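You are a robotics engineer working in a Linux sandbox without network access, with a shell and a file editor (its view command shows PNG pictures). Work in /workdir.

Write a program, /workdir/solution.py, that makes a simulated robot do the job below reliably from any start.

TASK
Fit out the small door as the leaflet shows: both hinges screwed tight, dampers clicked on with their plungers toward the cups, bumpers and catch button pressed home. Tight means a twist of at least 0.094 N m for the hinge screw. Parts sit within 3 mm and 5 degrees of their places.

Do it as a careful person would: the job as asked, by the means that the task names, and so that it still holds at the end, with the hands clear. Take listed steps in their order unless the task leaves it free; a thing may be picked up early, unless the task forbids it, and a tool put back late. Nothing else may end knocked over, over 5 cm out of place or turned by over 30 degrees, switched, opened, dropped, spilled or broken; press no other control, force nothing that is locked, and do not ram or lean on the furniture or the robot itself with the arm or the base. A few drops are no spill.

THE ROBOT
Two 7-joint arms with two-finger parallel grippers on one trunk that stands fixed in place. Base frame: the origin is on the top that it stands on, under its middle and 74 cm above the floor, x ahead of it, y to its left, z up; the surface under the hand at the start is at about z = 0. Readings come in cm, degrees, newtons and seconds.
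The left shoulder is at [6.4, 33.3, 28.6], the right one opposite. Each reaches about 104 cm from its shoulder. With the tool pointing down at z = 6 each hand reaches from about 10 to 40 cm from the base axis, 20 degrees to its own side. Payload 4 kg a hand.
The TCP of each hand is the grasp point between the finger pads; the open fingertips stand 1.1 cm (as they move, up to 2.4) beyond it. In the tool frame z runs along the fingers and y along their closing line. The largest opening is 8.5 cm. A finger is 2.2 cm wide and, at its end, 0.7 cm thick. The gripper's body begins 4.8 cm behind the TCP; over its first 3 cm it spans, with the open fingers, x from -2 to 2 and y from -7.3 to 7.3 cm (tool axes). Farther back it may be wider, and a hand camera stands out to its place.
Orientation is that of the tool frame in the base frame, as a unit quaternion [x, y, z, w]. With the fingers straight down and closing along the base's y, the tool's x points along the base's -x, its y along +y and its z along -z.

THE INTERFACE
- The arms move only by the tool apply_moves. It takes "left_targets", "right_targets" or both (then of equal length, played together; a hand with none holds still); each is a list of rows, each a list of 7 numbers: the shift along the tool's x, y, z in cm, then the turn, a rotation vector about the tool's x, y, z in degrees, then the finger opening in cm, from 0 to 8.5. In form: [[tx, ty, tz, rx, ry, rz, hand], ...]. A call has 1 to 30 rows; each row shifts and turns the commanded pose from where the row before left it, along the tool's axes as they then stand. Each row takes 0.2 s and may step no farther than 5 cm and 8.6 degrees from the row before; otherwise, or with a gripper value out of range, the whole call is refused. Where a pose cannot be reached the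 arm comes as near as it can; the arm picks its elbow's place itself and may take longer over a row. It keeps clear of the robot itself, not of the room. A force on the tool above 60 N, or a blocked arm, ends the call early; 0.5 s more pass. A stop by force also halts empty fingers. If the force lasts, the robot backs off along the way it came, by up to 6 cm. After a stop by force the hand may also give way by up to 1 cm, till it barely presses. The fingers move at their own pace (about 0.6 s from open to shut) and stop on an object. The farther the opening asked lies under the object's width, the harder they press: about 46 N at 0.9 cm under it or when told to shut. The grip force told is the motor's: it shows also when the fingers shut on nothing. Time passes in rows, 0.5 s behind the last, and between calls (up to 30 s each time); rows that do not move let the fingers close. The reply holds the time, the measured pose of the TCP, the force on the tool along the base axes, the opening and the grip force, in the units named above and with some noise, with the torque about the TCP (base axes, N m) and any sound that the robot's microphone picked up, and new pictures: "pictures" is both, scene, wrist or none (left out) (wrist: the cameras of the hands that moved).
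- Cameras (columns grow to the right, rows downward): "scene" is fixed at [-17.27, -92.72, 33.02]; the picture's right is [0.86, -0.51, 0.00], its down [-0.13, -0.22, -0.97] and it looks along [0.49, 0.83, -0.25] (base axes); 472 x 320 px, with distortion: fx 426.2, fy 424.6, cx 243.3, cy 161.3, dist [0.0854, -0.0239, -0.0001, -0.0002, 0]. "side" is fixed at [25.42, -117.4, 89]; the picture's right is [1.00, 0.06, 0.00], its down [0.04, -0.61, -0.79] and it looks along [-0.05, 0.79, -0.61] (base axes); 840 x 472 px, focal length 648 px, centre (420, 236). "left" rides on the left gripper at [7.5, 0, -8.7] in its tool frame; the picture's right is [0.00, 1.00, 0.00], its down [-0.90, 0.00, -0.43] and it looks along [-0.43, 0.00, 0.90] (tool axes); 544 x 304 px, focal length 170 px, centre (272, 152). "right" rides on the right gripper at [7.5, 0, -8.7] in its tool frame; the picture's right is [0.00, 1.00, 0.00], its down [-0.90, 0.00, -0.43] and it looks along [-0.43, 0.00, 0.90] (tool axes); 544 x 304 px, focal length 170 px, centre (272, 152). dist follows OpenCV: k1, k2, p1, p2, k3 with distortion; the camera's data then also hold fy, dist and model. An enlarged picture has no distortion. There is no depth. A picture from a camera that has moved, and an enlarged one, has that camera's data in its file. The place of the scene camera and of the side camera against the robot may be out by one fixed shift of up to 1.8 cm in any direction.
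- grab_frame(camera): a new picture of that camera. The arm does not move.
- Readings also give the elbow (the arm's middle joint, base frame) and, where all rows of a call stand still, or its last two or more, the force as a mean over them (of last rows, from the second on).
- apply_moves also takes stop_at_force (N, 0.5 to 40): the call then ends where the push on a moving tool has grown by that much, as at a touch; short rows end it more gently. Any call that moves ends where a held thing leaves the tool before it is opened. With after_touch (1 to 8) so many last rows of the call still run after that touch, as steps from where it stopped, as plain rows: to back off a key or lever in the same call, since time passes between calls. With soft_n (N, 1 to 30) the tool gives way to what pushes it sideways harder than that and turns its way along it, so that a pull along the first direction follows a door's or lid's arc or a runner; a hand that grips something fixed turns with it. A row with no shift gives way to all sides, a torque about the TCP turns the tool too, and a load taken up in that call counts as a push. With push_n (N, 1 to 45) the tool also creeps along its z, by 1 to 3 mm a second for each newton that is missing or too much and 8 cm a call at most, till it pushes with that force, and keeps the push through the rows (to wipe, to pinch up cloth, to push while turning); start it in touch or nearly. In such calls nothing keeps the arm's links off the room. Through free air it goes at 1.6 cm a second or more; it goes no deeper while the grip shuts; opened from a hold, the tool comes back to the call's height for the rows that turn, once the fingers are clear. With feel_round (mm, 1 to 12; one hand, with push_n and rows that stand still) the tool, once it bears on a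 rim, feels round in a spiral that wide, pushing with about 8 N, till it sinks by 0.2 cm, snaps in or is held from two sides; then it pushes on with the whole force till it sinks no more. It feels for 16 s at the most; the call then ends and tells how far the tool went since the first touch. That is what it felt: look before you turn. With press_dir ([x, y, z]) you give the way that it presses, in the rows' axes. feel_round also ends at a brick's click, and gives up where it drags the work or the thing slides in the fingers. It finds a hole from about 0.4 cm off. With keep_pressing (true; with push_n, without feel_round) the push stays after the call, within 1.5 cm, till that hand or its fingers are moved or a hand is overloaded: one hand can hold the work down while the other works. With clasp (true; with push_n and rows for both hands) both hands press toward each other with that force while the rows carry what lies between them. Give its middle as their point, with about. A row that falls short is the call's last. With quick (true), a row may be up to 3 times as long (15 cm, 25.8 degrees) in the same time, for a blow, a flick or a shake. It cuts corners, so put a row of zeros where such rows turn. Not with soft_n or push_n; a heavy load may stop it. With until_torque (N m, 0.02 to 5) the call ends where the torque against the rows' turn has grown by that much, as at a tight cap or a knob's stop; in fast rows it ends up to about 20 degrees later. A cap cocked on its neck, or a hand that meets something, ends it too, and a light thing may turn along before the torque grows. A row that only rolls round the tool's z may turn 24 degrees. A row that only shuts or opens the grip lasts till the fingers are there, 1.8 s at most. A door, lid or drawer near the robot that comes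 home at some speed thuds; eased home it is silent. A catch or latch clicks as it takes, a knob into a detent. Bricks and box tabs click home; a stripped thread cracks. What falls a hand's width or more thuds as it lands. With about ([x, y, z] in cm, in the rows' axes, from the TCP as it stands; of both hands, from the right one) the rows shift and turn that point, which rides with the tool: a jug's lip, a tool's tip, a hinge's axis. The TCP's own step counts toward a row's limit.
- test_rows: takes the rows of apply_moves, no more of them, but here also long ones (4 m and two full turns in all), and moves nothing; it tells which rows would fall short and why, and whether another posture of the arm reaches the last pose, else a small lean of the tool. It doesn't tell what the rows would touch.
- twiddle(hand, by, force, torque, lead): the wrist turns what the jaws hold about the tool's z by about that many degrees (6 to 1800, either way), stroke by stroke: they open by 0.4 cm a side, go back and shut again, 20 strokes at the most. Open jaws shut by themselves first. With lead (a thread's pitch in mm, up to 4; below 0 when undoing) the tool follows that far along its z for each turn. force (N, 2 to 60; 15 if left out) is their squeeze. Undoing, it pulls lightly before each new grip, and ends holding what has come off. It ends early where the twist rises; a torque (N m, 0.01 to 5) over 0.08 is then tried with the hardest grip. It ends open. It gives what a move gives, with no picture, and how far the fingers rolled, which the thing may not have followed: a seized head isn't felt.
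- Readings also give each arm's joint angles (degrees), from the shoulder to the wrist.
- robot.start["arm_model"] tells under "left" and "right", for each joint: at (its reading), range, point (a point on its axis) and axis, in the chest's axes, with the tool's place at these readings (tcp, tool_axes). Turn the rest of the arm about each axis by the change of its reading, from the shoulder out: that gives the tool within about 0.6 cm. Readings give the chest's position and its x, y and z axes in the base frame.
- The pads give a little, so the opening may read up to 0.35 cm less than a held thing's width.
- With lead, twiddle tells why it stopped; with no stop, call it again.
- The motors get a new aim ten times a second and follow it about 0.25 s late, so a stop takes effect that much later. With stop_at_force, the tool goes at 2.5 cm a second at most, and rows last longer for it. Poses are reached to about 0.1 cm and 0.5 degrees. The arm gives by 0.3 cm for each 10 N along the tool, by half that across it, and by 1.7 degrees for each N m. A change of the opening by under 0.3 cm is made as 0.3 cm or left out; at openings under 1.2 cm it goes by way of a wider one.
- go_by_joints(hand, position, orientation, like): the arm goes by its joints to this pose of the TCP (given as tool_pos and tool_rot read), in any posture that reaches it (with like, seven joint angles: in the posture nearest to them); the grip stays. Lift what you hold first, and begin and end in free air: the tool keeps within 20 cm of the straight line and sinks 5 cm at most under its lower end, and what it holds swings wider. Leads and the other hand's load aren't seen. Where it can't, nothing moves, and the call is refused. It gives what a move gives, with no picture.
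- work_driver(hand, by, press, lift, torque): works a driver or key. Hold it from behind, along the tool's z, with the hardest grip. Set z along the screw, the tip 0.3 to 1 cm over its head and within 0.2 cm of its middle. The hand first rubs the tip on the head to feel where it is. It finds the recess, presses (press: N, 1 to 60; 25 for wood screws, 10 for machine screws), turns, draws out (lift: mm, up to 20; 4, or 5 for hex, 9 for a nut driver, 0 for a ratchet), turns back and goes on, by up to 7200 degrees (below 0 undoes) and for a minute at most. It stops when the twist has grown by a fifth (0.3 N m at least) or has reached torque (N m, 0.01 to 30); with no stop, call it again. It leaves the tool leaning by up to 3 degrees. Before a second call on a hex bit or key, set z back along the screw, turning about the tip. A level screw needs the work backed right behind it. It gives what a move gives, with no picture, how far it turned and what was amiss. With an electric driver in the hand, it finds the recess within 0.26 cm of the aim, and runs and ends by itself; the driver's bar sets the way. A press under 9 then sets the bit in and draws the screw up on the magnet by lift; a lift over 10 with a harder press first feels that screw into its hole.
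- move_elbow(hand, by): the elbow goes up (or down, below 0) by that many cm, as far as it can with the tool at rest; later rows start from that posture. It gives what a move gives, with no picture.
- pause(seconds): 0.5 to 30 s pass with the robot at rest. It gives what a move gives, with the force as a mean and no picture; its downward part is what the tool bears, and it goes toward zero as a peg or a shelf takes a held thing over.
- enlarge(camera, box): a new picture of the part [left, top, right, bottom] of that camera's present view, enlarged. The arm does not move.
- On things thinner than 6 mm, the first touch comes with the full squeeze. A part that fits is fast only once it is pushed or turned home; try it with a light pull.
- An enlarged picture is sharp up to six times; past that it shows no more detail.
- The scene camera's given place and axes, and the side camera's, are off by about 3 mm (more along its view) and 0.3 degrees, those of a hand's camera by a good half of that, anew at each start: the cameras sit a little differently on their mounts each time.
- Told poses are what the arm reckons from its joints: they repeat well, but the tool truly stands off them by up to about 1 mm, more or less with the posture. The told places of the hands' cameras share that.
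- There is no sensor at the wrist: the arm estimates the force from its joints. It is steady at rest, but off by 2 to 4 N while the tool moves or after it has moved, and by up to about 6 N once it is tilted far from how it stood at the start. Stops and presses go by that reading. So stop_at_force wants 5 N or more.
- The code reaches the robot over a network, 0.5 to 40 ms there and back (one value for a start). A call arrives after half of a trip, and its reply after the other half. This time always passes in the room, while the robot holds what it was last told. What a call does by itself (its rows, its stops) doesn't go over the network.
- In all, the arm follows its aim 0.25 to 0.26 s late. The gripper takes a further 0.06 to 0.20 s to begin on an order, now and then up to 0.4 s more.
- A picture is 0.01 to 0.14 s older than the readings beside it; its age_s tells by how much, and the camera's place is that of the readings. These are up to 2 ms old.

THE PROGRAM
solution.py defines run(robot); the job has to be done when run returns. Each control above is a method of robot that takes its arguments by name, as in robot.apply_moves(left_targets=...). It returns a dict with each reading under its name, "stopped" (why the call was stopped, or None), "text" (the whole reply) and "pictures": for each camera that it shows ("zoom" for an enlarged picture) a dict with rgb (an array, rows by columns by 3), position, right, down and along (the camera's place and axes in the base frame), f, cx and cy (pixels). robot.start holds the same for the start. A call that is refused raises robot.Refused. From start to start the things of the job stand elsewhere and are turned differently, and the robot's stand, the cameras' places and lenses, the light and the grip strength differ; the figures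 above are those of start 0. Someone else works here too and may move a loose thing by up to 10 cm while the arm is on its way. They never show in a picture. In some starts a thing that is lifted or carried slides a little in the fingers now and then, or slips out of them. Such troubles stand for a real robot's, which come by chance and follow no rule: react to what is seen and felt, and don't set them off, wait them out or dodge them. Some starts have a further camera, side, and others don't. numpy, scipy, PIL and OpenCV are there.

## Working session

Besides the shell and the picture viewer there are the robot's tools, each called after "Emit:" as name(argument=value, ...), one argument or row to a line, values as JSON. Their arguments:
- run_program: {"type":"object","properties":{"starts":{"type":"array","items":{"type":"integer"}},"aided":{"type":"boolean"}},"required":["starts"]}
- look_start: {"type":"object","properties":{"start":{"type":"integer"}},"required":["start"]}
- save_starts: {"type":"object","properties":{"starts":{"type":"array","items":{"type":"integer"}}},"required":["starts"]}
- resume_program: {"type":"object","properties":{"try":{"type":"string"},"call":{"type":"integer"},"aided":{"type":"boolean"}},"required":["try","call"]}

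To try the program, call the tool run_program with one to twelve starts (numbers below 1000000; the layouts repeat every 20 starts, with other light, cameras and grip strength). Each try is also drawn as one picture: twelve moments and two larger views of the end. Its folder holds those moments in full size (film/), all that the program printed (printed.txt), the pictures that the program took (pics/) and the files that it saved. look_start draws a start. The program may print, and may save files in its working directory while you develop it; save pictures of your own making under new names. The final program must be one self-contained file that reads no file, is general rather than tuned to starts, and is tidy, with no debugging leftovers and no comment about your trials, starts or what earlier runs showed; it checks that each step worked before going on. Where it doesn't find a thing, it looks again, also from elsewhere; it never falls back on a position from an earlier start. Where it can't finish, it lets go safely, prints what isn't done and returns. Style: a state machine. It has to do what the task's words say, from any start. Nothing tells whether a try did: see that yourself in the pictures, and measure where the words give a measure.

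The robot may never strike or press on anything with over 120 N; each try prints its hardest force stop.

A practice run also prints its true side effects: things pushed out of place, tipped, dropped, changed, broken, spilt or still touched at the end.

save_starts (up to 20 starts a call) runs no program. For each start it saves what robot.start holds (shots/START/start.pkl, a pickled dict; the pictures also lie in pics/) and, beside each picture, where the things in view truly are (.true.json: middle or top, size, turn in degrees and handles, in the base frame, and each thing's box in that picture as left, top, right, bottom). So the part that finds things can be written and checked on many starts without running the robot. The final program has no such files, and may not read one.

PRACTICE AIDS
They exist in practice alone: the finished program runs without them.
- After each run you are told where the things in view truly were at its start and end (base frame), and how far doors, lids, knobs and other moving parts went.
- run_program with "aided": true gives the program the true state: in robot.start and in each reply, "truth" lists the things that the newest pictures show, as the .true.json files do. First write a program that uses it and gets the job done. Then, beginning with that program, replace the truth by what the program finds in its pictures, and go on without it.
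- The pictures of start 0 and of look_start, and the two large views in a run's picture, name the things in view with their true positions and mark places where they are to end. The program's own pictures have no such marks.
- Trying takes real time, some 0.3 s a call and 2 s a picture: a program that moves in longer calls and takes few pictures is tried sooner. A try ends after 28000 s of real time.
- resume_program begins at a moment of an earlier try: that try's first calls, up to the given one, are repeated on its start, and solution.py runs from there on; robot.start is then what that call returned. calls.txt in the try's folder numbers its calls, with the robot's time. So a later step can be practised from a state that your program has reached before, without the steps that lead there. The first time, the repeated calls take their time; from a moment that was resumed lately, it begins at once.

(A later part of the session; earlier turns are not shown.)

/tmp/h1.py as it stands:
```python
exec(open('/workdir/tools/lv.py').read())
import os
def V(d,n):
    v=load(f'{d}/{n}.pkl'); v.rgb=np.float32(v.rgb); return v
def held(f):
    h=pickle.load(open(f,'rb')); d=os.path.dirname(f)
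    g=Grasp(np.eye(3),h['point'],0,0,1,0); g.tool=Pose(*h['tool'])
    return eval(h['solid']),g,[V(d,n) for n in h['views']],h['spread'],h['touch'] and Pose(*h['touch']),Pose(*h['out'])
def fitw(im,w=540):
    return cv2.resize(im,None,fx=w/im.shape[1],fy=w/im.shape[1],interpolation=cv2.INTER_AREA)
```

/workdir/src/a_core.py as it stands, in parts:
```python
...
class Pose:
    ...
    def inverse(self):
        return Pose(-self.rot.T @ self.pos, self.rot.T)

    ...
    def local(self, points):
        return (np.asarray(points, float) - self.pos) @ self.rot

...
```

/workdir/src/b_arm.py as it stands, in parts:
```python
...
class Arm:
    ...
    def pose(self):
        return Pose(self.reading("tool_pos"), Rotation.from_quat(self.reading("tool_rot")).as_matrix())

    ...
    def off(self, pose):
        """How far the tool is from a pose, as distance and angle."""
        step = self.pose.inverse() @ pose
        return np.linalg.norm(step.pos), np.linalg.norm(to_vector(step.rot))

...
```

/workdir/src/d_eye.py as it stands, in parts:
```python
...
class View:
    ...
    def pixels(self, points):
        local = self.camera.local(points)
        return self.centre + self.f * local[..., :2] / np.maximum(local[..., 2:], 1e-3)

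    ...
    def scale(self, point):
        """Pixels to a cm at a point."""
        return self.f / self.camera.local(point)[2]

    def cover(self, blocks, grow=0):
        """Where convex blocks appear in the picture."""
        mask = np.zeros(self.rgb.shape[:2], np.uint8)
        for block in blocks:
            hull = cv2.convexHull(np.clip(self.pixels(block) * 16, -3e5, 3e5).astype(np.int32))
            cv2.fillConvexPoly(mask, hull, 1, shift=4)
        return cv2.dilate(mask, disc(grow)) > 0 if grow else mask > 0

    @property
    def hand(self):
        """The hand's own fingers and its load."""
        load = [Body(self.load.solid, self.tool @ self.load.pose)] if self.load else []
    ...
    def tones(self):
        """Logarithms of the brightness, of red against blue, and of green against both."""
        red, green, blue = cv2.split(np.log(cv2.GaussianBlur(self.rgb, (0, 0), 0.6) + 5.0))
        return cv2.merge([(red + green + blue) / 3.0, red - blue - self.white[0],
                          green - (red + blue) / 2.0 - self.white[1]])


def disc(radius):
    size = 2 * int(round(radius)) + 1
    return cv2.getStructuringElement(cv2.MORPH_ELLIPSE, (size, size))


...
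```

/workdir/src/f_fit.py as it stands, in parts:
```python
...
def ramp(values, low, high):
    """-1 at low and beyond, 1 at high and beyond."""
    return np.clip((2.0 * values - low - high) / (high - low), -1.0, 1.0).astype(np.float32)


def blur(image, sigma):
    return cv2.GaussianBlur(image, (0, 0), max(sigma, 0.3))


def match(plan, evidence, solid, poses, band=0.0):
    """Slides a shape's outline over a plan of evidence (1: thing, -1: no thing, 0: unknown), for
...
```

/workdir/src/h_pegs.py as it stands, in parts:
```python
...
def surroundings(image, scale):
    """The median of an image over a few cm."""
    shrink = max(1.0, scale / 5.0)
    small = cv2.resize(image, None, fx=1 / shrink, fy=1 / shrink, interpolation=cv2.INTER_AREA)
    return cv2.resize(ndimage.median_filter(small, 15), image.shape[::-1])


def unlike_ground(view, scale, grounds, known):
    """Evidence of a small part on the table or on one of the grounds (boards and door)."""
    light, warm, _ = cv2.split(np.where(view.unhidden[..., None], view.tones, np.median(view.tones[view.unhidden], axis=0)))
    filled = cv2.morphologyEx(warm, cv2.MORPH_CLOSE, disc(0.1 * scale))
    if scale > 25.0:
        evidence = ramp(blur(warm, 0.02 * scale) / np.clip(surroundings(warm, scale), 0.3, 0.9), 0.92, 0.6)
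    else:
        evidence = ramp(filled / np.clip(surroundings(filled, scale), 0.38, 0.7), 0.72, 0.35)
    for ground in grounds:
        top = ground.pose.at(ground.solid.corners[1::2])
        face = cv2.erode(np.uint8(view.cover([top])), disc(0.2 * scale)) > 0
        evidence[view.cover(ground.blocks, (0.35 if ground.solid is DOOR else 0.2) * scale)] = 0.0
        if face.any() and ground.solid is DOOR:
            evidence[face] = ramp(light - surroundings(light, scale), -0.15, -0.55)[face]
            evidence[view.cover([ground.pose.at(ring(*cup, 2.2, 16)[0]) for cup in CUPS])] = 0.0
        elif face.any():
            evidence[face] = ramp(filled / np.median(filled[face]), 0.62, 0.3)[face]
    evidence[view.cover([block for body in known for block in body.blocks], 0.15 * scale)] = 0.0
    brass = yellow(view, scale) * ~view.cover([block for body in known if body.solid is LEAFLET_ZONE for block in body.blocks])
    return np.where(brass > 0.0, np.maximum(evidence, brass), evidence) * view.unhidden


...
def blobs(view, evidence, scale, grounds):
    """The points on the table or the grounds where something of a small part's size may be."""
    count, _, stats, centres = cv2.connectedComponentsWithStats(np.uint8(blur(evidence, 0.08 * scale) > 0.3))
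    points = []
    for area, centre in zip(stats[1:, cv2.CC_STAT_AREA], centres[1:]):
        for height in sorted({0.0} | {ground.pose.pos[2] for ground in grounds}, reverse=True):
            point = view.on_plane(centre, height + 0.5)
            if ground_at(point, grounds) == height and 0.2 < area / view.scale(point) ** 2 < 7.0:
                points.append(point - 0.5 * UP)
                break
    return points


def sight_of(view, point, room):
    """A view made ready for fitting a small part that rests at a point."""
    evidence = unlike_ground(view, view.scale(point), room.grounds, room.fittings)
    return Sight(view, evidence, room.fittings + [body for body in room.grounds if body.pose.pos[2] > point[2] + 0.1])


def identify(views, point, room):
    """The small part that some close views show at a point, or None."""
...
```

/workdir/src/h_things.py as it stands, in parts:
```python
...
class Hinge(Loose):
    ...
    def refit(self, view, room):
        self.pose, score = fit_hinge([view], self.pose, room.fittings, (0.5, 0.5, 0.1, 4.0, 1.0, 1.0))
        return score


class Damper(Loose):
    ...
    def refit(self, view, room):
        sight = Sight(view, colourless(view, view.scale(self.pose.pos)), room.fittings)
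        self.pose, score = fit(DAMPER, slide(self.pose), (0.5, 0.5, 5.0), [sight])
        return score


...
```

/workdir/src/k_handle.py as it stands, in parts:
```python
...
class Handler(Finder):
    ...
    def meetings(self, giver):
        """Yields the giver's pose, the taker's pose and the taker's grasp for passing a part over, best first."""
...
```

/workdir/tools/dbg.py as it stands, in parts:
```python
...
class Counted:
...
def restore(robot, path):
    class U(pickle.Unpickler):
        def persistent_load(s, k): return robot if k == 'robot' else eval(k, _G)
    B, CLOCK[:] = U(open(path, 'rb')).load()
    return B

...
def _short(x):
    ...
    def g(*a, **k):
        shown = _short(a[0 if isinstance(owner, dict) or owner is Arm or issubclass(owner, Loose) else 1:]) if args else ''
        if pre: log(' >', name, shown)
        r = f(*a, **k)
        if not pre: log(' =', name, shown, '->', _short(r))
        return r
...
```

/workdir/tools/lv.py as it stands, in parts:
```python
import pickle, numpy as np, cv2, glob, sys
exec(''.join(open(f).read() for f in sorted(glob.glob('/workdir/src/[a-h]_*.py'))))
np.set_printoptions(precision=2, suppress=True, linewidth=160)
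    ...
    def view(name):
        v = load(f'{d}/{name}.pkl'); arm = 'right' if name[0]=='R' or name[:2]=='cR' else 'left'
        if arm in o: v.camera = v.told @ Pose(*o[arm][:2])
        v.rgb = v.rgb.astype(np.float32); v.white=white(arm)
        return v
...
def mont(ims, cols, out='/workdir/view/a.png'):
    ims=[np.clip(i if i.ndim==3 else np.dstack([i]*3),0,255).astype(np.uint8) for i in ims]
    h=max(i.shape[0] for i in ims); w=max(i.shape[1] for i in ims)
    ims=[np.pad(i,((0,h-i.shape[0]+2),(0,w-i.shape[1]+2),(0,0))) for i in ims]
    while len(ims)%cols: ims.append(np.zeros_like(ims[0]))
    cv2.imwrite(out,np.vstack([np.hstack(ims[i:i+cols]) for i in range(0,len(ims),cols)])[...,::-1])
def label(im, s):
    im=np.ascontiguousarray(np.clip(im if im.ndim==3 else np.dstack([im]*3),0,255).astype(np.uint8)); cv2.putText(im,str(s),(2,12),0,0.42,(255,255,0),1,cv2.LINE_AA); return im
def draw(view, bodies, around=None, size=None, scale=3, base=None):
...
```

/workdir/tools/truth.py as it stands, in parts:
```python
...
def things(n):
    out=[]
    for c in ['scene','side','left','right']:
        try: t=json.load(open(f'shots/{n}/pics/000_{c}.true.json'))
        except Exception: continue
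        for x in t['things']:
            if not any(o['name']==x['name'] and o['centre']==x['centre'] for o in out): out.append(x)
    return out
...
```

```bash
cd /workdir && cat tools/truth.py; python3 -c "
import sys; sys.path.insert(0,'tools')
from truth import things
for n in (17,13,3):
    print(n)
    for t in things(n):
        if any(k in t['name'] for k in ('screw ','screw','bumper','button')) and 'size' in t: print('  ',t['name'],t['centre'],t['yaw'],t['tilt'])
"; grep -v "feel\|way \|REFUSED" runs/026_start13/log.txt | cut -c1-200 | tail -42; cat /tmp/t1.py
```

```text
import json,glob,pickle,sys
def things(n):
    out=[]
    for c in ['scene','side','left','right']:
        try: t=json.load(open(f'shots/{n}/pics/000_{c}.true.json'))
        except Exception: continue
        for x in t['things']:
            if not any(o['name']==x['name'] and o['centre']==x['centre'] for o in out): out.append(x)
    return out
if __name__=='__main__':
  for n in range(20):
    s=pickle.load(open(f'shots/{n}/start.pkl','rb'))
    print('---',n,list(s['pictures']),s['left_tool_pos'],s['right_tool_pos'])
    d={}
    for x in things(n):
        if 'size' in x: d.setdefault(x['name'],[]).append(f"{x['centre']} y{x['yaw']:.0f} t{x['tilt']}"+(f" {x['size']}" if 'door' in x['name'] else ''))
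        elif 'way' in x['name']: d['bar']=[x['now']]
    for k,v in d.items(): print('  ',k[:14],*v,sep=' | ')
17
   hinge screw [16.7, -34.5, 0.3] -96.0 80
   hinge screw [23.3, -37.3, 2.3] -91.0 0
   hinge screw [23.2, -41.3, 2.3] -91.0 0
   hinge screw [23.7, -51.5, 0.3] -149.0 80
   push-in bumper [27.2, -29.9, 0.6] 97.0 90
   push-in bumper [28.5, -39.3, 2.3] -91.0 0
   catch button [28.5, -44.3, 2.3] -91.0 0
   electric cross screwdriver [42.7, -35.7, 15.9] -86.0 1
   cross screwdriver [43.4, -44.2, 10.1] -86.0 1
13
   hinge screw [18.5, -20.5, 2.3] -90.0 0
   hinge screw [18.6, -36.1, 0.3] -110.0 80
   hinge screw [13.1, -27.9, 0.3] -48.0 80
   push-in bumper [23.8, -17.5, 2.3] -90.0 0
   push-in bumper [23.8, -22.5, 2.3] -90.0 0
   catch button [15.8, -13.1, 0.6] -45.0 52
   electric cross screwdriver [37.0, -22.0, 15.9] -99.0 1
   cross screwdriver [35.8, -30.4, 10.1] -99.0 1
3
   hinge screw [15.6, -22.5, 0.3] -125.0 80
   hinge screw [17.7, -26.0, 0.3] -85.0 80
   hinge screw [17.3, -34.0, 0.3] 83.0 80
   hinge screw [20.5, -37.1, 0.3] 65.0 80
   push-in bumper [32.9, -23.5, 0.6] -103.0 90
   push-in bumper [28.8, -27.5, 2.3] -90.0 0
   catch button [28.8, -32.5, 2.3] -90.0 0
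   electric cross screwdriver [42.9, -26.6, 15.9] -80.0 1
   cross screwdriver [44.4, -35.0, 10.1] -80.0 1
[119 166s] STATE FIND hinge 2 cpu 5
[124 169s]  = find_hinges  -> ()
[124 169s]  = find_dampers  -> ((4.94 ([34.06 29.49  4.7 ]y47.2t0.0 0.33)) (3.27 ([10.45 49.25  4.7 ]y-179.7t0.0 0.27)))
[129 173s]  = fit_hinge ((v0129) [34.95 27.3   2.5 ]y180.0t3.0 (. . . . . . . . . . damper@[20.69 35.78  4.7 ]y4.3t0.0 damper@[20.9 27.4  4.7]y2.4t0.0 .)) -> ([34.89 27.7   2.73]y-179.1t2.9 0.67)
[129 173s]  = find_hinges  -> ((25.96 ([34.89 27.7   2.73]y-179.1t2.9 0.67)))
[133 178s]  = fit_hinge ((v0133 v0129) [34.89 27.7   2.73]y-179.1t2.9 (. . . . . . . . . .)) -> ([34.89 27.61  2.4 ]y-179.0t3.3 0.55)
[133 178s]  = find_dampers  -> ((3.14 ([13.23 41.54  4.7 ]y179.7t0.0 0.20)) (3.43 ([14.27 40.46  4.7 ]y-169.0t0.0 0.08)))
[133 178s] STATE PICK hinge 2 cpu 9
[133 178s]  > pick (left hinge@[34.89 27.61  2.4 ]y-179.0t3.3 Fw1.5c0.0) lean [-0.  7.  0.] yaw -179 spare [2.]
[138 183s]  = fit_hinge ((v0138) [34.89 27.61  2.4 ]y-179.0t3.3 (. . . . . . . . . .) (0.50 0.50 0.10 4.00 1.00 1.00)) -> ([34.87 27.62  2.47]y-179.1t3.7 0.67)
[138 183s]  = refit (hinge@[34.89 27.61  2.4 ]y-179.0t3.3 v0138 .) -> 0.67
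[147 192s]    grip left 1.59 [ 0.8  0.  -0.6]
[148 194s]    lifted gap 1.59
[148 194s] STATE FIT hinge 2 cpu 9
[157 199s]  = held (v0152 v0157) shift [ 0.03  0.02 -0.11] turn [ 0.21 -2.15 -0.19] score 0.35
[206 237s]  = fit_seated_hinge (v0206 [24.13 -2.49  2.15]y177.0t0.0 ()) -> ([24.08 -2.46  2.15]y177.0t0.0 0.32)
[206 237s] STATE FIND screw 1 cpu 10
[226 268s]  = identify ((v0222 v0226) [ 13.06 -27.82   0.  ] .) -> screw80@[ 12.61 -27.96   0.5 ]y9.0t80.0
[237 288s]  = identify ((v0230 v0237) [ 23.92 -22.4    2.2 ] .) -> bumper180@[ 23.91 -22.35   2.62]y-180.0t0.0
[250 315s]  = identify ((v0241 v0250) [ 18.53 -20.42   2.2 ] .) -> screw180@[ 18.46 -20.37   2.54]y180.0t0.0
[261 325s]  = identify ((v0257 v0261) [ 23.89 -17.39   2.2 ] .) -> bumper180@[ 23.9  -17.4    2.62]y-180.0t0.0
[274 338s]  = identify ((v0265 v0274) [ 18.6  -16.32   2.2 ] .) -> screw180@[ 18.57 -16.52   2.54]y-180.0t0.0
[282 346s]  = identify ((v0278 v0282) [ 15.89 -12.71   0.  ] .) -> catch button52@[ 15.94 -12.76   0.91]y-91.7t52.0
[282 346s] STATE PICK screw 1 cpu 16
[282 346s]  > pick (left screw180@[ 18.57 -16.52   2.54]y-180.0t0.0 Pw0.5c0.0) lean [ 0. -0.  0.] yaw -120 spare [1.61]
[291 367s]  = refit (screw180@[ 18.57 -16.52   2.54]y-180.0t0.0 v0291 .) -> 0.57
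[299 374s]    grip left 0.0 [1.1 0.7 1.6]
[300 375s] TROUBLE the screw did not come between the fingers
[300 375s] STATE PICK screw 1 cpu 18
[300 375s]  > pick (right screw180@[ 18.46 -20.37   2.54]y180.0t0.0 Pw0.5c0.0) lean [-20.  -3.   0.] yaw 100 spare [2.]
[309 399s]  = refit (screw180@[ 18.46 -20.37   2.54]y180.0t0.0 v0309 .) -> 0.83
[317 406s]    grip right 0.0 [ 1.3 -0.8 -1.3]
[318 407s] TROUBLE the screw did not come between the fingers
[318 407s] STATE PICK screw 1 cpu 20
[318 407s]  > pick (left screw80@[ 12.61 -27.96   0.5 ]y9.0t80.0 Mw0.9c0.3) lean [-3. 20.  0.] yaw -171 spare [0.8]
[326 426s]  = refit (screw80@[ 12.61 -27.96   0.5 ]y9.0t80.0 v0326 .) -> 0.86
[337 435s]    grip left 0.88 [ 1.3 -1.4  0.7]
[338 437s]    lifted gap 0.88
[338 437s] STATE SET_DOWN screw 1 cpu 20
[339 437s]   SHORT [ 12.91 -28.02   4.73] -> [31.61 -1.31  6.09] [-3.04 19.53  0.  ] -172.31769187800913 [ 57.7  63.6 -37.5  64.5  15.3  60.1 -92.7] 13 left hand would fall short: row 3, 4 (row 3: the
[359 453s]  = identify ((v0355 v0359) [31.3  -1.37  1.9 ] .) -> None
[359 453s] TROUBLE the screw did not stay where it was put down
exec(open('/workdir/tools/lv.py').read())
import os
def closeups(s):
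    d=f'/workdir/runs/022_start{s}'; o=pickle.load(open(d+'/out.pkl','rb')); out=[]
    for k,p in enumerate(o['pts'][:11]):
        vs=[load(f) for f in (f'{d}/p{k}a.pkl',f'{d}/p{k}b.pkl') if os.path.exists(f)]
        for v in vs: v.rgb=np.float32(v.rgb)
        out.append((p,vs))
    return o,out
SOL={'door':DOOR,'leaflet':LEAFLET_ZONE,'driver':DRIVER,'hand driver':HAND_DRIVER,'block':BLOCK,'hinge board':HINGE_BOARD,'screw board':SCREW_BOARD}
def bodies(o):
    b={k:Body(SOL[k],Pose(*v)) for k,v in o['things'].items()}
    g=[b[k] for k in ('door','screw board','hinge board')]
    return g,[x for x in b.values() if x not in g]
STARTS=(40,41,44,49,52,53,54,55,57,59)
def truths(n):
    o,T,view=data(n)
    return [(peg,t) for peg,nm in ((SCREW,'hinge screw'),(BUMPER,'push-in'),(BUTTON,'catch')) for t in T(nm)]
def candidates(views, point, grounds, known, pegs=PEGS):
    ground=ground_at(point,grounds); point=np.r_[point[:2],ground]
    ev=[unlike_ground(v,v.scale(point),grounds,known) for v in views]
    hid=known+[g for g in grounds if g.pose.pos[2]>ground+0.1]
    sights=[Sight(v,e,hid) for v,e in zip(views,ev)]
    plan = Plan(views[0], point[2] + 0.5, point, 2.4, 0.06)
    laid = plan.lay(blur(ev[0], 0.02 * views[0].scale(point)))
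    out=[]
    for peg in pegs:
        for tilt in peg.rests + ((0.0,) if ground>2 else ()):
            poses = [peg.lying(point, tilt, yaw) for yaw in range(0, 360, 12 if tilt % 180 else 360)]
            if not tilt: poses = [Pose(point + peg.stands * UP)]
            solid=peg.solid if tilt else peg.cap
            ms=match(plan, laid, solid, poses, 0.2)
            picks=[ms[0]]+[m for m in ms if abs(wrap(m[1].yaw-ms[0][1].yaw))>70][:1]
            for sc,pose in picks:
                pose,score=fit(solid,slide(pose),(0.3,0.3,16 if tilt%180 else 0.1),sights)
                out.append((score,sc,peg,tilt,pose,solid))
    return sorted(out,key=lambda e:-e[0])
```

```bash
cd /workdir && cat > /tmp/a1.py <<'E'
exec(open('/tmp/h1.py').read())
d='/workdir/runs/026_start17'
ims=[]
for n in ('v0234','v0243','v0260','v0264','v0288','v0247','v0256'):
    ims.append(label(fitw(V(d,n).rgb,400),n))
mont(ims,4)
E
python3 /tmp/a1.py
```

```text
(no output)
```

View /workdir/view/a.png

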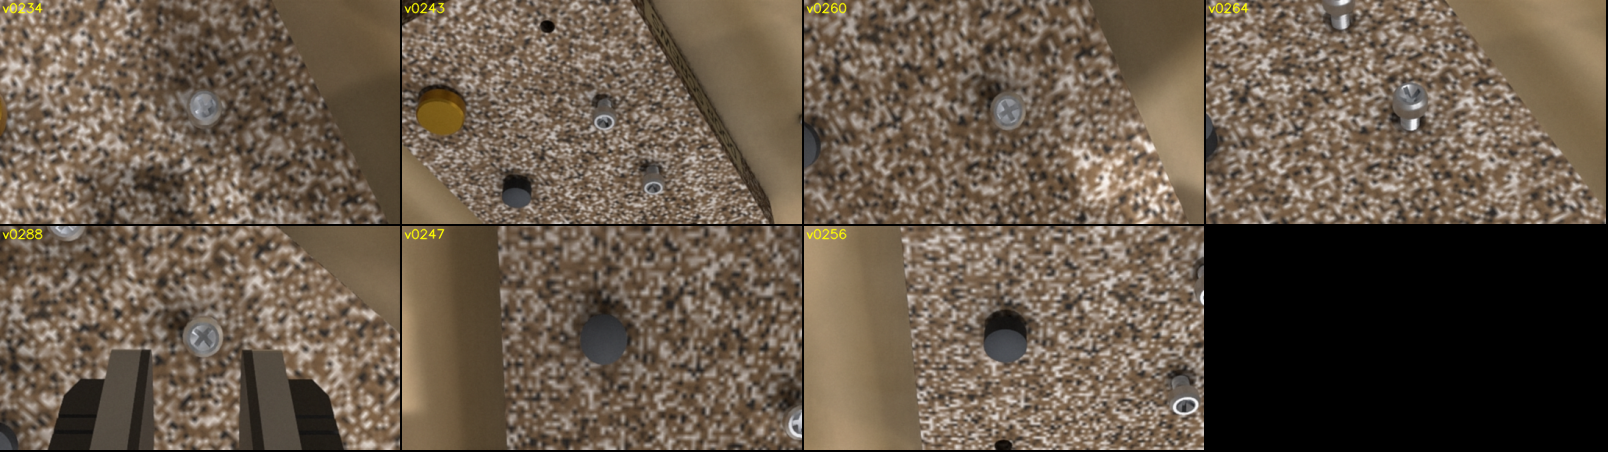

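```bash
cd /workdir && cat tools/mock.py | head -60; cat > tools/off.py <<'E'
# offline: all sources + checkpoints + saved views
import glob, os, sys
os.makedirs('/tmp/offwork',exist_ok=True); os.chdir('/tmp/offwork')
exec(open('/tmp/h1.py').read().replace("exec(open('/workdir/tools/lv.py').read())", open('/workdir/tools/lv.py').read().replace('[a-h]_*.py','[a-z]_*.py')))
exec(open('/workdir/tools/dbg.py').read())
def log(*a):
    if VERBOSE[0]: print(*a)
VERBOSE=[False]
def R(run): return run if run.startswith('/') else glob.glob('/workdir/runs/'+run)[0]
def ck(run, call):
    fs=sorted(glob.glob(R(run)+'/ck_*.pkl')); f=[f for f in fs if int(f[-8:-4])<=call][-1]
    return restore(None, f)
def W(run, n):
    v=V(R(run), f'v{n:04d}'); v.name=f'v{n:04d}'; return v
E
sed -i 's/                points.append(point - 0.5 \* UP)/                points.append(np.r_[point[:2], height])/' src/h_pegs.py
cat > /tmp/a2.py <<'E'
exec(open('/workdir/tools/off.py').read())
import re,time
for run in sys.argv[1:]:
    for l in open(R(run)+'/log.txt'):
        m=re.match(r'\[(\d+) .*= identify \(\((.*?)\) \[(.*?)\]',l)
        if m:
            job=ck(run,int(m[1])); vs=[W(run,int(x[1:])) for x in m[2].split()]; p=np.array(m[3].split(),float)
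            print(run,m[2],p,_short(identify(vs,p,job.room)))
E
python3 /tmp/a2.py 026_start17 026_start13 026_start3
```

```text
exec(open('/workdir/tools/lv.py').read())
exec(''.join(open(f).read() for f in sorted(glob.glob('/workdir/src/[i-y]_*.py'))))
class Mock:
    def __init__(s,n): s.start=pickle.load(open(f'/workdir/shots/{n}/start.pkl','rb'))
    def test_rows(s,**k): return {'text':'ok'}
def put(h,pose,joints=None):
    if joints is None: joints=h.kin.posture([pose])[0][0,0]
    h.reply=dict(h.reply); h.reply[h.name+'_joint angles']=joints; h.reply[h.name+'_tool_pos']=pose.pos; h.reply[h.name+'_tool_rot']=Rotation.from_matrix(pose.rot).as_quat()
    h.reply[h.name+'_elbow']=h.kin.posture([pose])[2][0]; h.goal=pose
026_start17 v0213 v0217 [ 23.67 -51.32   0.  ] screw80@[ 23.71 -50.92   0.5 ]y-94.5t80.0
026_start17 v0221 v0230 [ 28.47 -44.44   2.2 ] None
026_start17 v0234 v0243 [ 23.31 -41.38   2.2 ] screw0@[ 23.24 -41.39   2.86]y-0.0t0.0
026_start17 v0247 v0256 [ 28.64 -39.41   2.2 ] bumper0@[ 28.6  -39.47   2.68]y0.0t0.0
026_start17 v0260 v0264 [ 23.38 -37.34   2.2 ] screw0@[ 23.32 -37.39   2.86]y0.0t0.0
026_start17 v0268 v0275 [ 16.56 -34.39   0.  ] screw80@[ 16.23 -34.14   0.5 ]y-43.5t80.0
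026_start17 v0279 v0283 [ 27.26 -29.74   0.  ] bumper90@[ 27.28 -30.38   0.6 ]y96.7t90.0
026_start17 v0347 v0354 [30.59 -2.33  1.9 ] screw80@[30.61 -2.89  2.4 ]y-88.1t80.0
026_start13 v0222 v0226 [ 13.06 -27.82   0.  ] screw80@[ 12.61 -27.96   0.5 ]y8.8t80.0
026_start13 v0230 v0237 [ 23.92 -22.4    2.2 ] bumper0@[ 23.91 -22.32   2.68]y0.0t0.0
026_start13 v0241 v0250 [ 18.53 -20.42   2.2 ] screw0@[ 18.52 -20.45   2.86]y-0.1t0.0
026_start13 v0257 v0261 [ 23.89 -17.39   2.2 ] bumper0@[ 23.9  -17.39   2.68]y0.0t0.0
026_start13 v0265 v0274 [ 18.6  -16.32   2.2 ] screw0@[ 18.57 -16.37   2.86]y0.1t0.0
026_start13 v0278 v0282 [ 15.89 -12.71   0.  ] catch button52@[ 15.94 -12.76   0.91]y-91.9t52.0
026_start13 v0355 v0359 [31.3  -1.37  1.9 ] None
026_start3 v0199 v0203 [ 20.65 -37.22   0.  ] screw80@[ 20.83 -37.59   0.5 ]y122.3t80.0
026_start3 v0207 v0214 [ 17.21 -34.06   0.  ] screw80@[ 16.72 -34.37   0.5 ]y27.4t80.0
026_start3 v0218 v0227 [ 28.86 -32.49   2.2 ] catch button0@[ 28.77 -32.55   2.65]y0.0t0.0
026_start3 v0231 v0240 [ 28.91 -27.45   2.2 ] bumper0@[ 28.71 -27.49   2.68]y0.1t0.0
026_start3 v0249 v0256 [ 17.85 -25.86   0.  ] screw80@[ 18.22 -25.69   0.5 ]y-140.7t80.0
026_start3 v0260 v0264 [ 33.01 -23.3    0.  ] bumper90@[ 33.01 -23.17   0.6 ]y-102.6t90.0
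026_start3 v0268 v0272 [ 15.9  -22.52   0.  ] screw80@[ 16.3  -22.56   0.5 ]y179.1t80.0
```

```bash
cd /workdir && cat > /tmp/a3.py <<'E'
exec(open('/workdir/tools/off.py').read())
ims=[]
for run,ns,p in (('026_start17',(221,230),(28.47,-44.44,2.2)),('026_start13',(355,359),(31.3,-1.37,1.9)),('026_start17',(347,354),(30.59,-2.33,1.9))):
    job=ck(run,ns[0]); p=np.array(p)
    for n in ns:
        v=W(run,n); s=sight_of(v,p,job.room)
        ims+= [label(draw(v,[],p,2.6,260),n), draw(v,[],p,2.6,260,s.layers[...,2])]
mont(ims,6)
E
python3 /tmp/a3.py; cat src/g_find.py | head -60
```

```text
# ----------------------------------------------------------------------------- finding the larger things

def speckled(view, scale):
    """Evidence of chipboard, in a view with so many pixels to a cm."""
    light = view.tones[..., 0]
    rough = np.uint8(np.clip(1000.0 * np.abs(blur(light, 0.04 * scale) - blur(light, 0.16 * scale)), 0, 255))
    return ramp(cv2.medianBlur(rough, 2 * min(int(0.35 * scale), 25) + 1), 20.0, 60.0)


def colourless(view, scale):
    """Evidence of metal, paper or grey plastic, as against wood and chipboard."""
    return ramp(cv2.morphologyEx(view.tones[..., 1], cv2.MORPH_CLOSE, disc(0.17 * scale)), 0.3, 0.1)


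def green(view, scale):
    return ramp(blur(view.tones[..., 2], 0.05 * scale), 0.15, 0.4)


def orange(view, scale):
    tones = blur(view.tones, 0.05 * scale)
    return np.minimum(ramp(tones[..., 1], 0.8, 1.2), ramp(tones[..., 2], 0.15, 0.0))


def yellow(view, scale):
    tones = blur(view.tones, 0.03 * scale)
    return np.minimum(ramp(tones[..., 1], 0.5, 0.9), ramp(tones[..., 2], 0.08, 0.22))


def beech(view, scale):
    """Evidence of the block's wood, which is a shade redder than the table's."""
    _, warm, greenness = cv2.split(blur(view.tones, 0.1 * scale))
    shade, wooden = greenness - 0.15 * warm, np.abs(warm - 0.5) < 0.2
    return ramp(shade - np.median(shade[wooden]), -0.005, -0.025) * wooden


def search(view, evidence, solid, poses, reach, step, band, known=()):
    """Matches a shape at some poses within a reach of the first one, leaving known bodies out."""
    plan = Plan(view, poses[0].pos[2], poses[0].pos, reach, step)
    free = ~view.cover([block for body in known for block in body.blocks], 2)
    smooth = blur(evidence * free, 0.4 * step * view.scale(poses[0].pos))
    return match(plan, plan.lay(smooth) * plan.seen, solid, poses, band)


def all_round(place, step, whole=360, rot=np.eye(3)):
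    return [Pose(place, rot_z(yaw) @ rot) for yaw in range(0, whole, step)]


def find_board(view, solid, centre, reach, known):
    place = np.r_[centre[:2], BOARD_TOP]
    evidence = speckled(view, view.scale(place))
    score, pose = search(view, evidence, solid, all_round(place, 4, 180), reach, 0.3, 1.2, known)[0]
    if score < 0.4 * np.prod(np.ptp(solid.corners[:, :2], axis=0)):
        return None
    return fit(solid, slide(pose), (0.5, 0.5, 3.0), [Sight(view, evidence, known, 0.3)])[0]


def find_leaflet(view, centre, reach, known):
    place = np.r_[centre[:2], 0.0]
```

View /workdir/view/a.png

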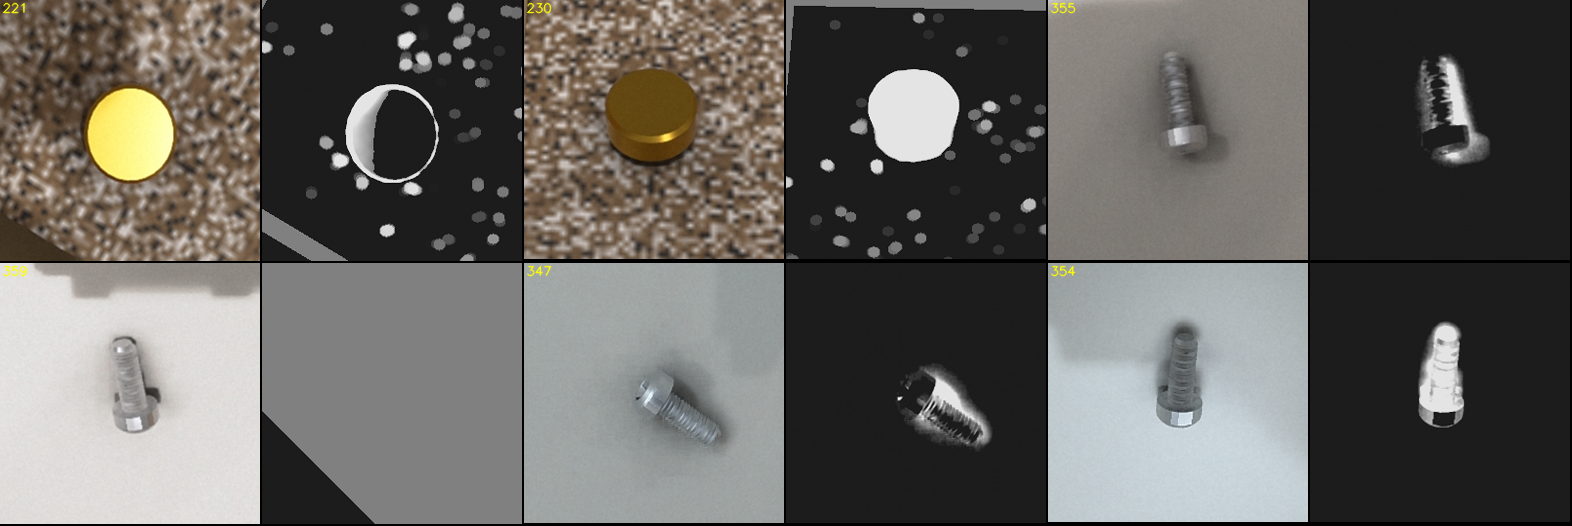

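```bash
cd /workdir && python3 - <<'E'
import re
p='src/d_eye.py'; s=open(p).read()
s=s.replace('''        for block in blocks:
            hull = cv2.convexHull(np.clip(self.pixels(block) * 16, -3e5, 3e5).astype(np.int32))
            cv2.fillConvexPoly(mask, hull, 1, shift=4)
        return cv2.dilate''','''        for block in blocks:
            depth = self.camera.local(block)[:, 2] - 2.0
            front, back = block[depth > 0.0, None], block[depth <= 0.0]
            share = depth[depth > 0.0, None] / np.subtract.outer(depth[depth > 0.0], depth[depth <= 0.0])
            shown = np.concatenate([front, front + share[..., None] * (back - front)], axis=1).reshape(-1, 3)
            if len(shown):
                cv2.fillConvexPoly(mask, cv2.convexHull(np.int32(self.pixels(shown) * 16)), 1, shift=4)
        return cv2.dilate''')
open(p,'w').write(s)
E
cat > /tmp/a4.py <<'E'
exec(open('/workdir/tools/off.py').read())
v=W('026_start17',221); q=v.pixels(np.array([28.5,-44.35,3.0])).astype(int)
print(v.rgb[q[1],q[0]-30:q[0]+31:10], v.tones[q[1],q[0]-30:q[0]+31:10], v.white)
ims=[]
for run,ns,p in (('026_start13',(355,359),(31.3,-1.37,1.9)),('026_start17',(347,354,362),(30.59,-2.33,1.9)),('026_start3',(),0)):
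    if not ns: continue
    job=ck(run,ns[0]); p=np.array(p)
    for n in ns:
        v=W(run,n); scale=v.scale(p); light=v.tones[...,0]
        detail=blur(np.abs(light-blur(light,max(1.5,0.035*scale))),0.02*scale)
        med=np.median(detail); print(n,scale,med)
        rough=cv2.erode(cv2.morphologyEx(detail,cv2.MORPH_CLOSE,disc(0.22*scale)),disc(0.045*scale))
        e=ramp(rough-med,0.002,0.016)
        ims+= [label(draw(v,[],p,2.0,260),n), draw(v,[],p,2.0,260,np.clip(detail*50-1,-1,1)),draw(v,[],p,2.0,260,e)]
mont(ims,6)
E
python3 /tmp/a4.py; grep -v "feel\|way \|REFUSED" runs/026_start3/log.txt | cut -c1-200 | tail -16
```

```text
[[255. 236. 107.]
 [255. 243. 119.]
 [254. 245. 128.]
 [254. 248. 141.]
 [254. 252. 150.]
 [255. 255. 166.]
 [255. 254. 179.]] [[5.25 0.78 0.35]
 [5.3  0.68 0.32]
 [5.33 0.6  0.29]
 [5.36 0.51 0.26]
 [5.38 0.45 0.24]
 [5.42 0.36 0.21]
 [5.44 0.28 0.17]] [0.06 0.  ]
355 50.77166756916403 0.005309238
359 47.61706010698849 0.0031766791
347 50.56791013497766 0.003919
354 47.55299409521249 0.0033993972
362 60.87263973620872 0.004250797
[227 287s]  = identify ((v0218 v0227) [ 28.86 -32.49   2.2 ] .) -> catch button180@[ 28.78 -32.55   2.55]y-180.0t0.0
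[240 318s]  = identify ((v0231 v0240) [ 28.91 -27.45   2.2 ] .) -> bumper180@[ 28.71 -27.48   2.62]y180.0t0.0
[256 358s]  = identify ((v0249 v0256) [ 17.85 -25.86   0.  ] .) -> screw80@[ 18.22 -25.69   0.5 ]y-140.9t80.0
[264 365s]  = identify ((v0260 v0264) [ 33.01 -23.3    0.  ] .) -> bumper90@[ 33.01 -23.18   0.6 ]y-102.4t90.0
[272 375s]  = identify ((v0268 v0272) [ 15.9  -22.52   0.  ] .) -> screw80@[ 16.27 -22.56   0.5 ]y178.8t80.0
[272 375s] STATE PICK screw 1 cpu 16
[272 375s]  > pick (left screw80@[ 18.22 -25.69   0.5 ]y-140.9t80.0 Pw0.5c0.9) lean [-0. -0.  0.] yaw -141 spare [0.14]
[280 392s]  = refit (screw80@[ 18.22 -25.69   0.5 ]y-140.9t80.0 v0280 .) -> 1.15
[291 403s]    grip left 0.88 [ 2.5  0.  -1.3]
[292 405s]    lifted gap 0.88
[292 405s] STATE PASS_OVER screw 1 cpu 17
[292 405s] TROUBLE the hands find no place to meet
[292 405s] STATE PASS_OVER screw 1 cpu 18
[292 405s] TROUBLE the hands find no place to meet
[292 405s] STATE PASS_OVER screw 1 cpu 19
[292 405s] TROUBLE the hands find no place to meet
```

View /workdir/view/a.png

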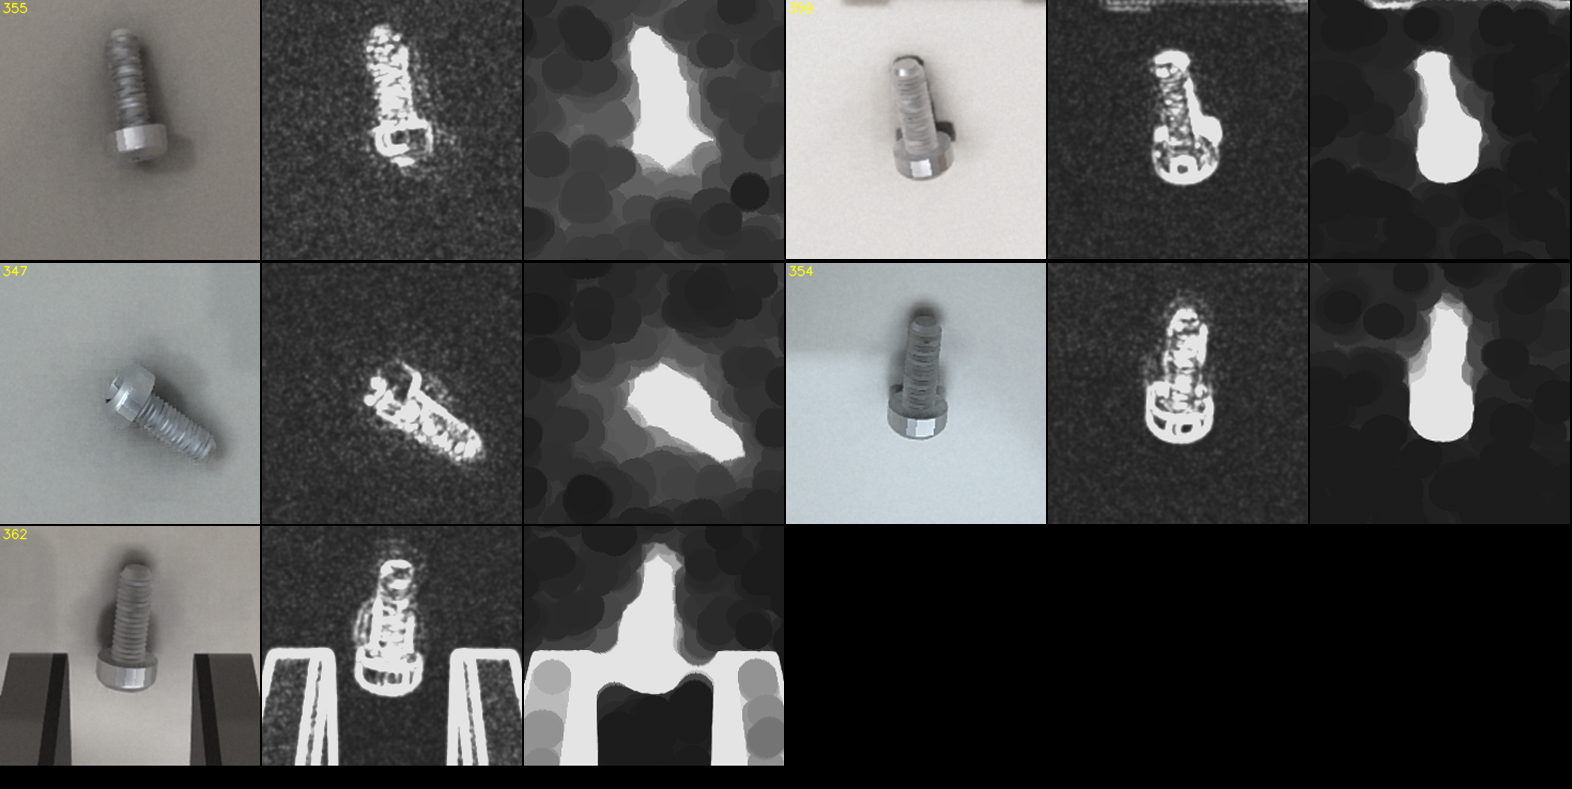

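```bash
cd /workdir && python3 - <<'E'
p='src/h_pegs.py'; s=open(p).read()
s=s.replace('''            evidence[face] = ramp(light - surroundings(light, scale), -0.15, -0.55)[face]
''','''            evidence[face] = on_smooth(view, scale, light)[face]
''')
s=s.replace('''def unlike_ground(''','''def on_smooth(view, scale, light):
    """Evidence of something black or with fine detail, on a smooth and light face."""
    detail = blur(np.abs(light - blur(light, max(1.5, 0.035 * scale))), 0.02 * scale) * view.unhidden
    rough = cv2.erode(cv2.morphologyEx(detail, cv2.MORPH_CLOSE, disc(0.14 * scale)), disc(0.045 * scale))
    return np.maximum(ramp(rough - np.median(detail[view.unhidden]), 0.003, 0.016),
                      ramp(light - surroundings(light, scale), -0.5, -0.9))


def unlike_ground(''')
open(p,'w').write(s)
p='src/g_find.py'; s=open(p).read()
s=s.replace('''    return np.minimum(ramp(tones[..., 1], 0.5, 0.9), ramp(tones[..., 2], 0.08, 0.22))''','''    glint = view.rgb[..., :2].min(2) > 238.0
    return np.minimum(ramp(tones[..., 1] + 0.5 * glint, 0.5, 0.9), ramp(tones[..., 2], 0.08, 0.22))''')
open(p,'w').write(s)
E
python3 /tmp/a2.py 026_start17 026_start13 | grep "v0221\|v0347\|v0355"; sed -n '/STATE PICK screw/,$p' runs/026_start3/log.txt | head; sed -n 272,293p runs/026_start3/calls.txt | cut -c1-250
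cat > /tmp/a5.py <<'E'
exec(open('/workdir/tools/off.py').read())
run='026_start3'; job=ck(run,272); v=W(run,280)
t=[t for t in job.room.loose if t.name=='screw' and abs(t.pose.pos[1]+25.7)<.5][0]
a=draw(v,[t],t.pose.pos,2.6,400); t.refit(v,job.room); print(_short(t)); b=draw(v,[t],t.pose.pos,2.6,400)
mont([a,b],2)
job=ck(run,292); g=job.holder; print(g.name,g.grasp.tool.pos,g.grasp.tool.rot, g.grasp.tool.inverse().pos)
import time; t0=time.time(); m=list(islice(job.meetings(g),12)); print(len(m),time.time()-t0)
E
python3 /tmp/a5.py
```

```text
026_start17 v0221 v0230 [ 28.47 -44.44   2.2 ] catch button0@[ 28.52 -44.42   2.65]y0.0t0.0
026_start17 v0347 v0354 [30.59 -2.33  1.9 ] screw80@[30.58 -2.33  2.4 ]y-94.9t80.0
026_start13 v0355 v0359 [31.3  -1.37  1.9 ] screw80@[31.26 -1.5   2.4 ]y40.7t80.0
[272 375s] STATE PICK screw 1 cpu 16
[272 375s]  > pick (left screw80@[ 18.22 -25.69   0.5 ]y-140.9t80.0 Pw0.5c0.9) lean [-0. -0.  0.] yaw -141 spare [0.14]
[280 392s]  = refit (screw80@[ 18.22 -25.69   0.5 ]y-140.9t80.0 v0280 .) -> 1.15
[289 400s]    feel left [ 18.23 -25.53   2.42] -> -0.00 | (3,0,8;0) (4,-1,7;0) (5,-3,16;3) (5,-3,30;5) (5,-1,3;0)
[291 403s]    grip left 0.88 [ 2.5  0.  -1.3]
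[292 405s]    lifted gap 0.88
[292 405s] STATE PASS_OVER screw 1 cpu 17
[292 405s] TROUBLE the hands find no place to meet
[292 405s] STATE PASS_OVER screw 1 cpu 18
[292 405s] TROUBLE the hands find no place to meet
272 384.4 s go_by_joints
273 385.5 s apply_moves
274 385.5 s test_rows
275 391.5 s apply_moves
276 392.5 s pause
277 392.5 s enlarge
278 394.1 s apply_moves
279 395.1 s apply_moves
280 395.8 s apply_moves
281 396.5 s apply_moves
282 397.3 s apply_moves
283 398.0 s apply_moves
284 398.7 s apply_moves
285 399.5 s apply_moves
286 400.2 s apply_moves
287 401.5 s apply_moves
288 403.2 s apply_moves
289 404.6 s apply_moves
screw80@[ 18.23 -25.54   0.5 ]y-140.7t80.0
left [ 2.09  0.02 -0.1 ] [[-0.18 -0.01 -0.98]
 [ 0.    1.   -0.01]
 [ 0.98 -0.   -0.18]] [ 0.46 -0.    2.04]
0 0.8569536209106445
```

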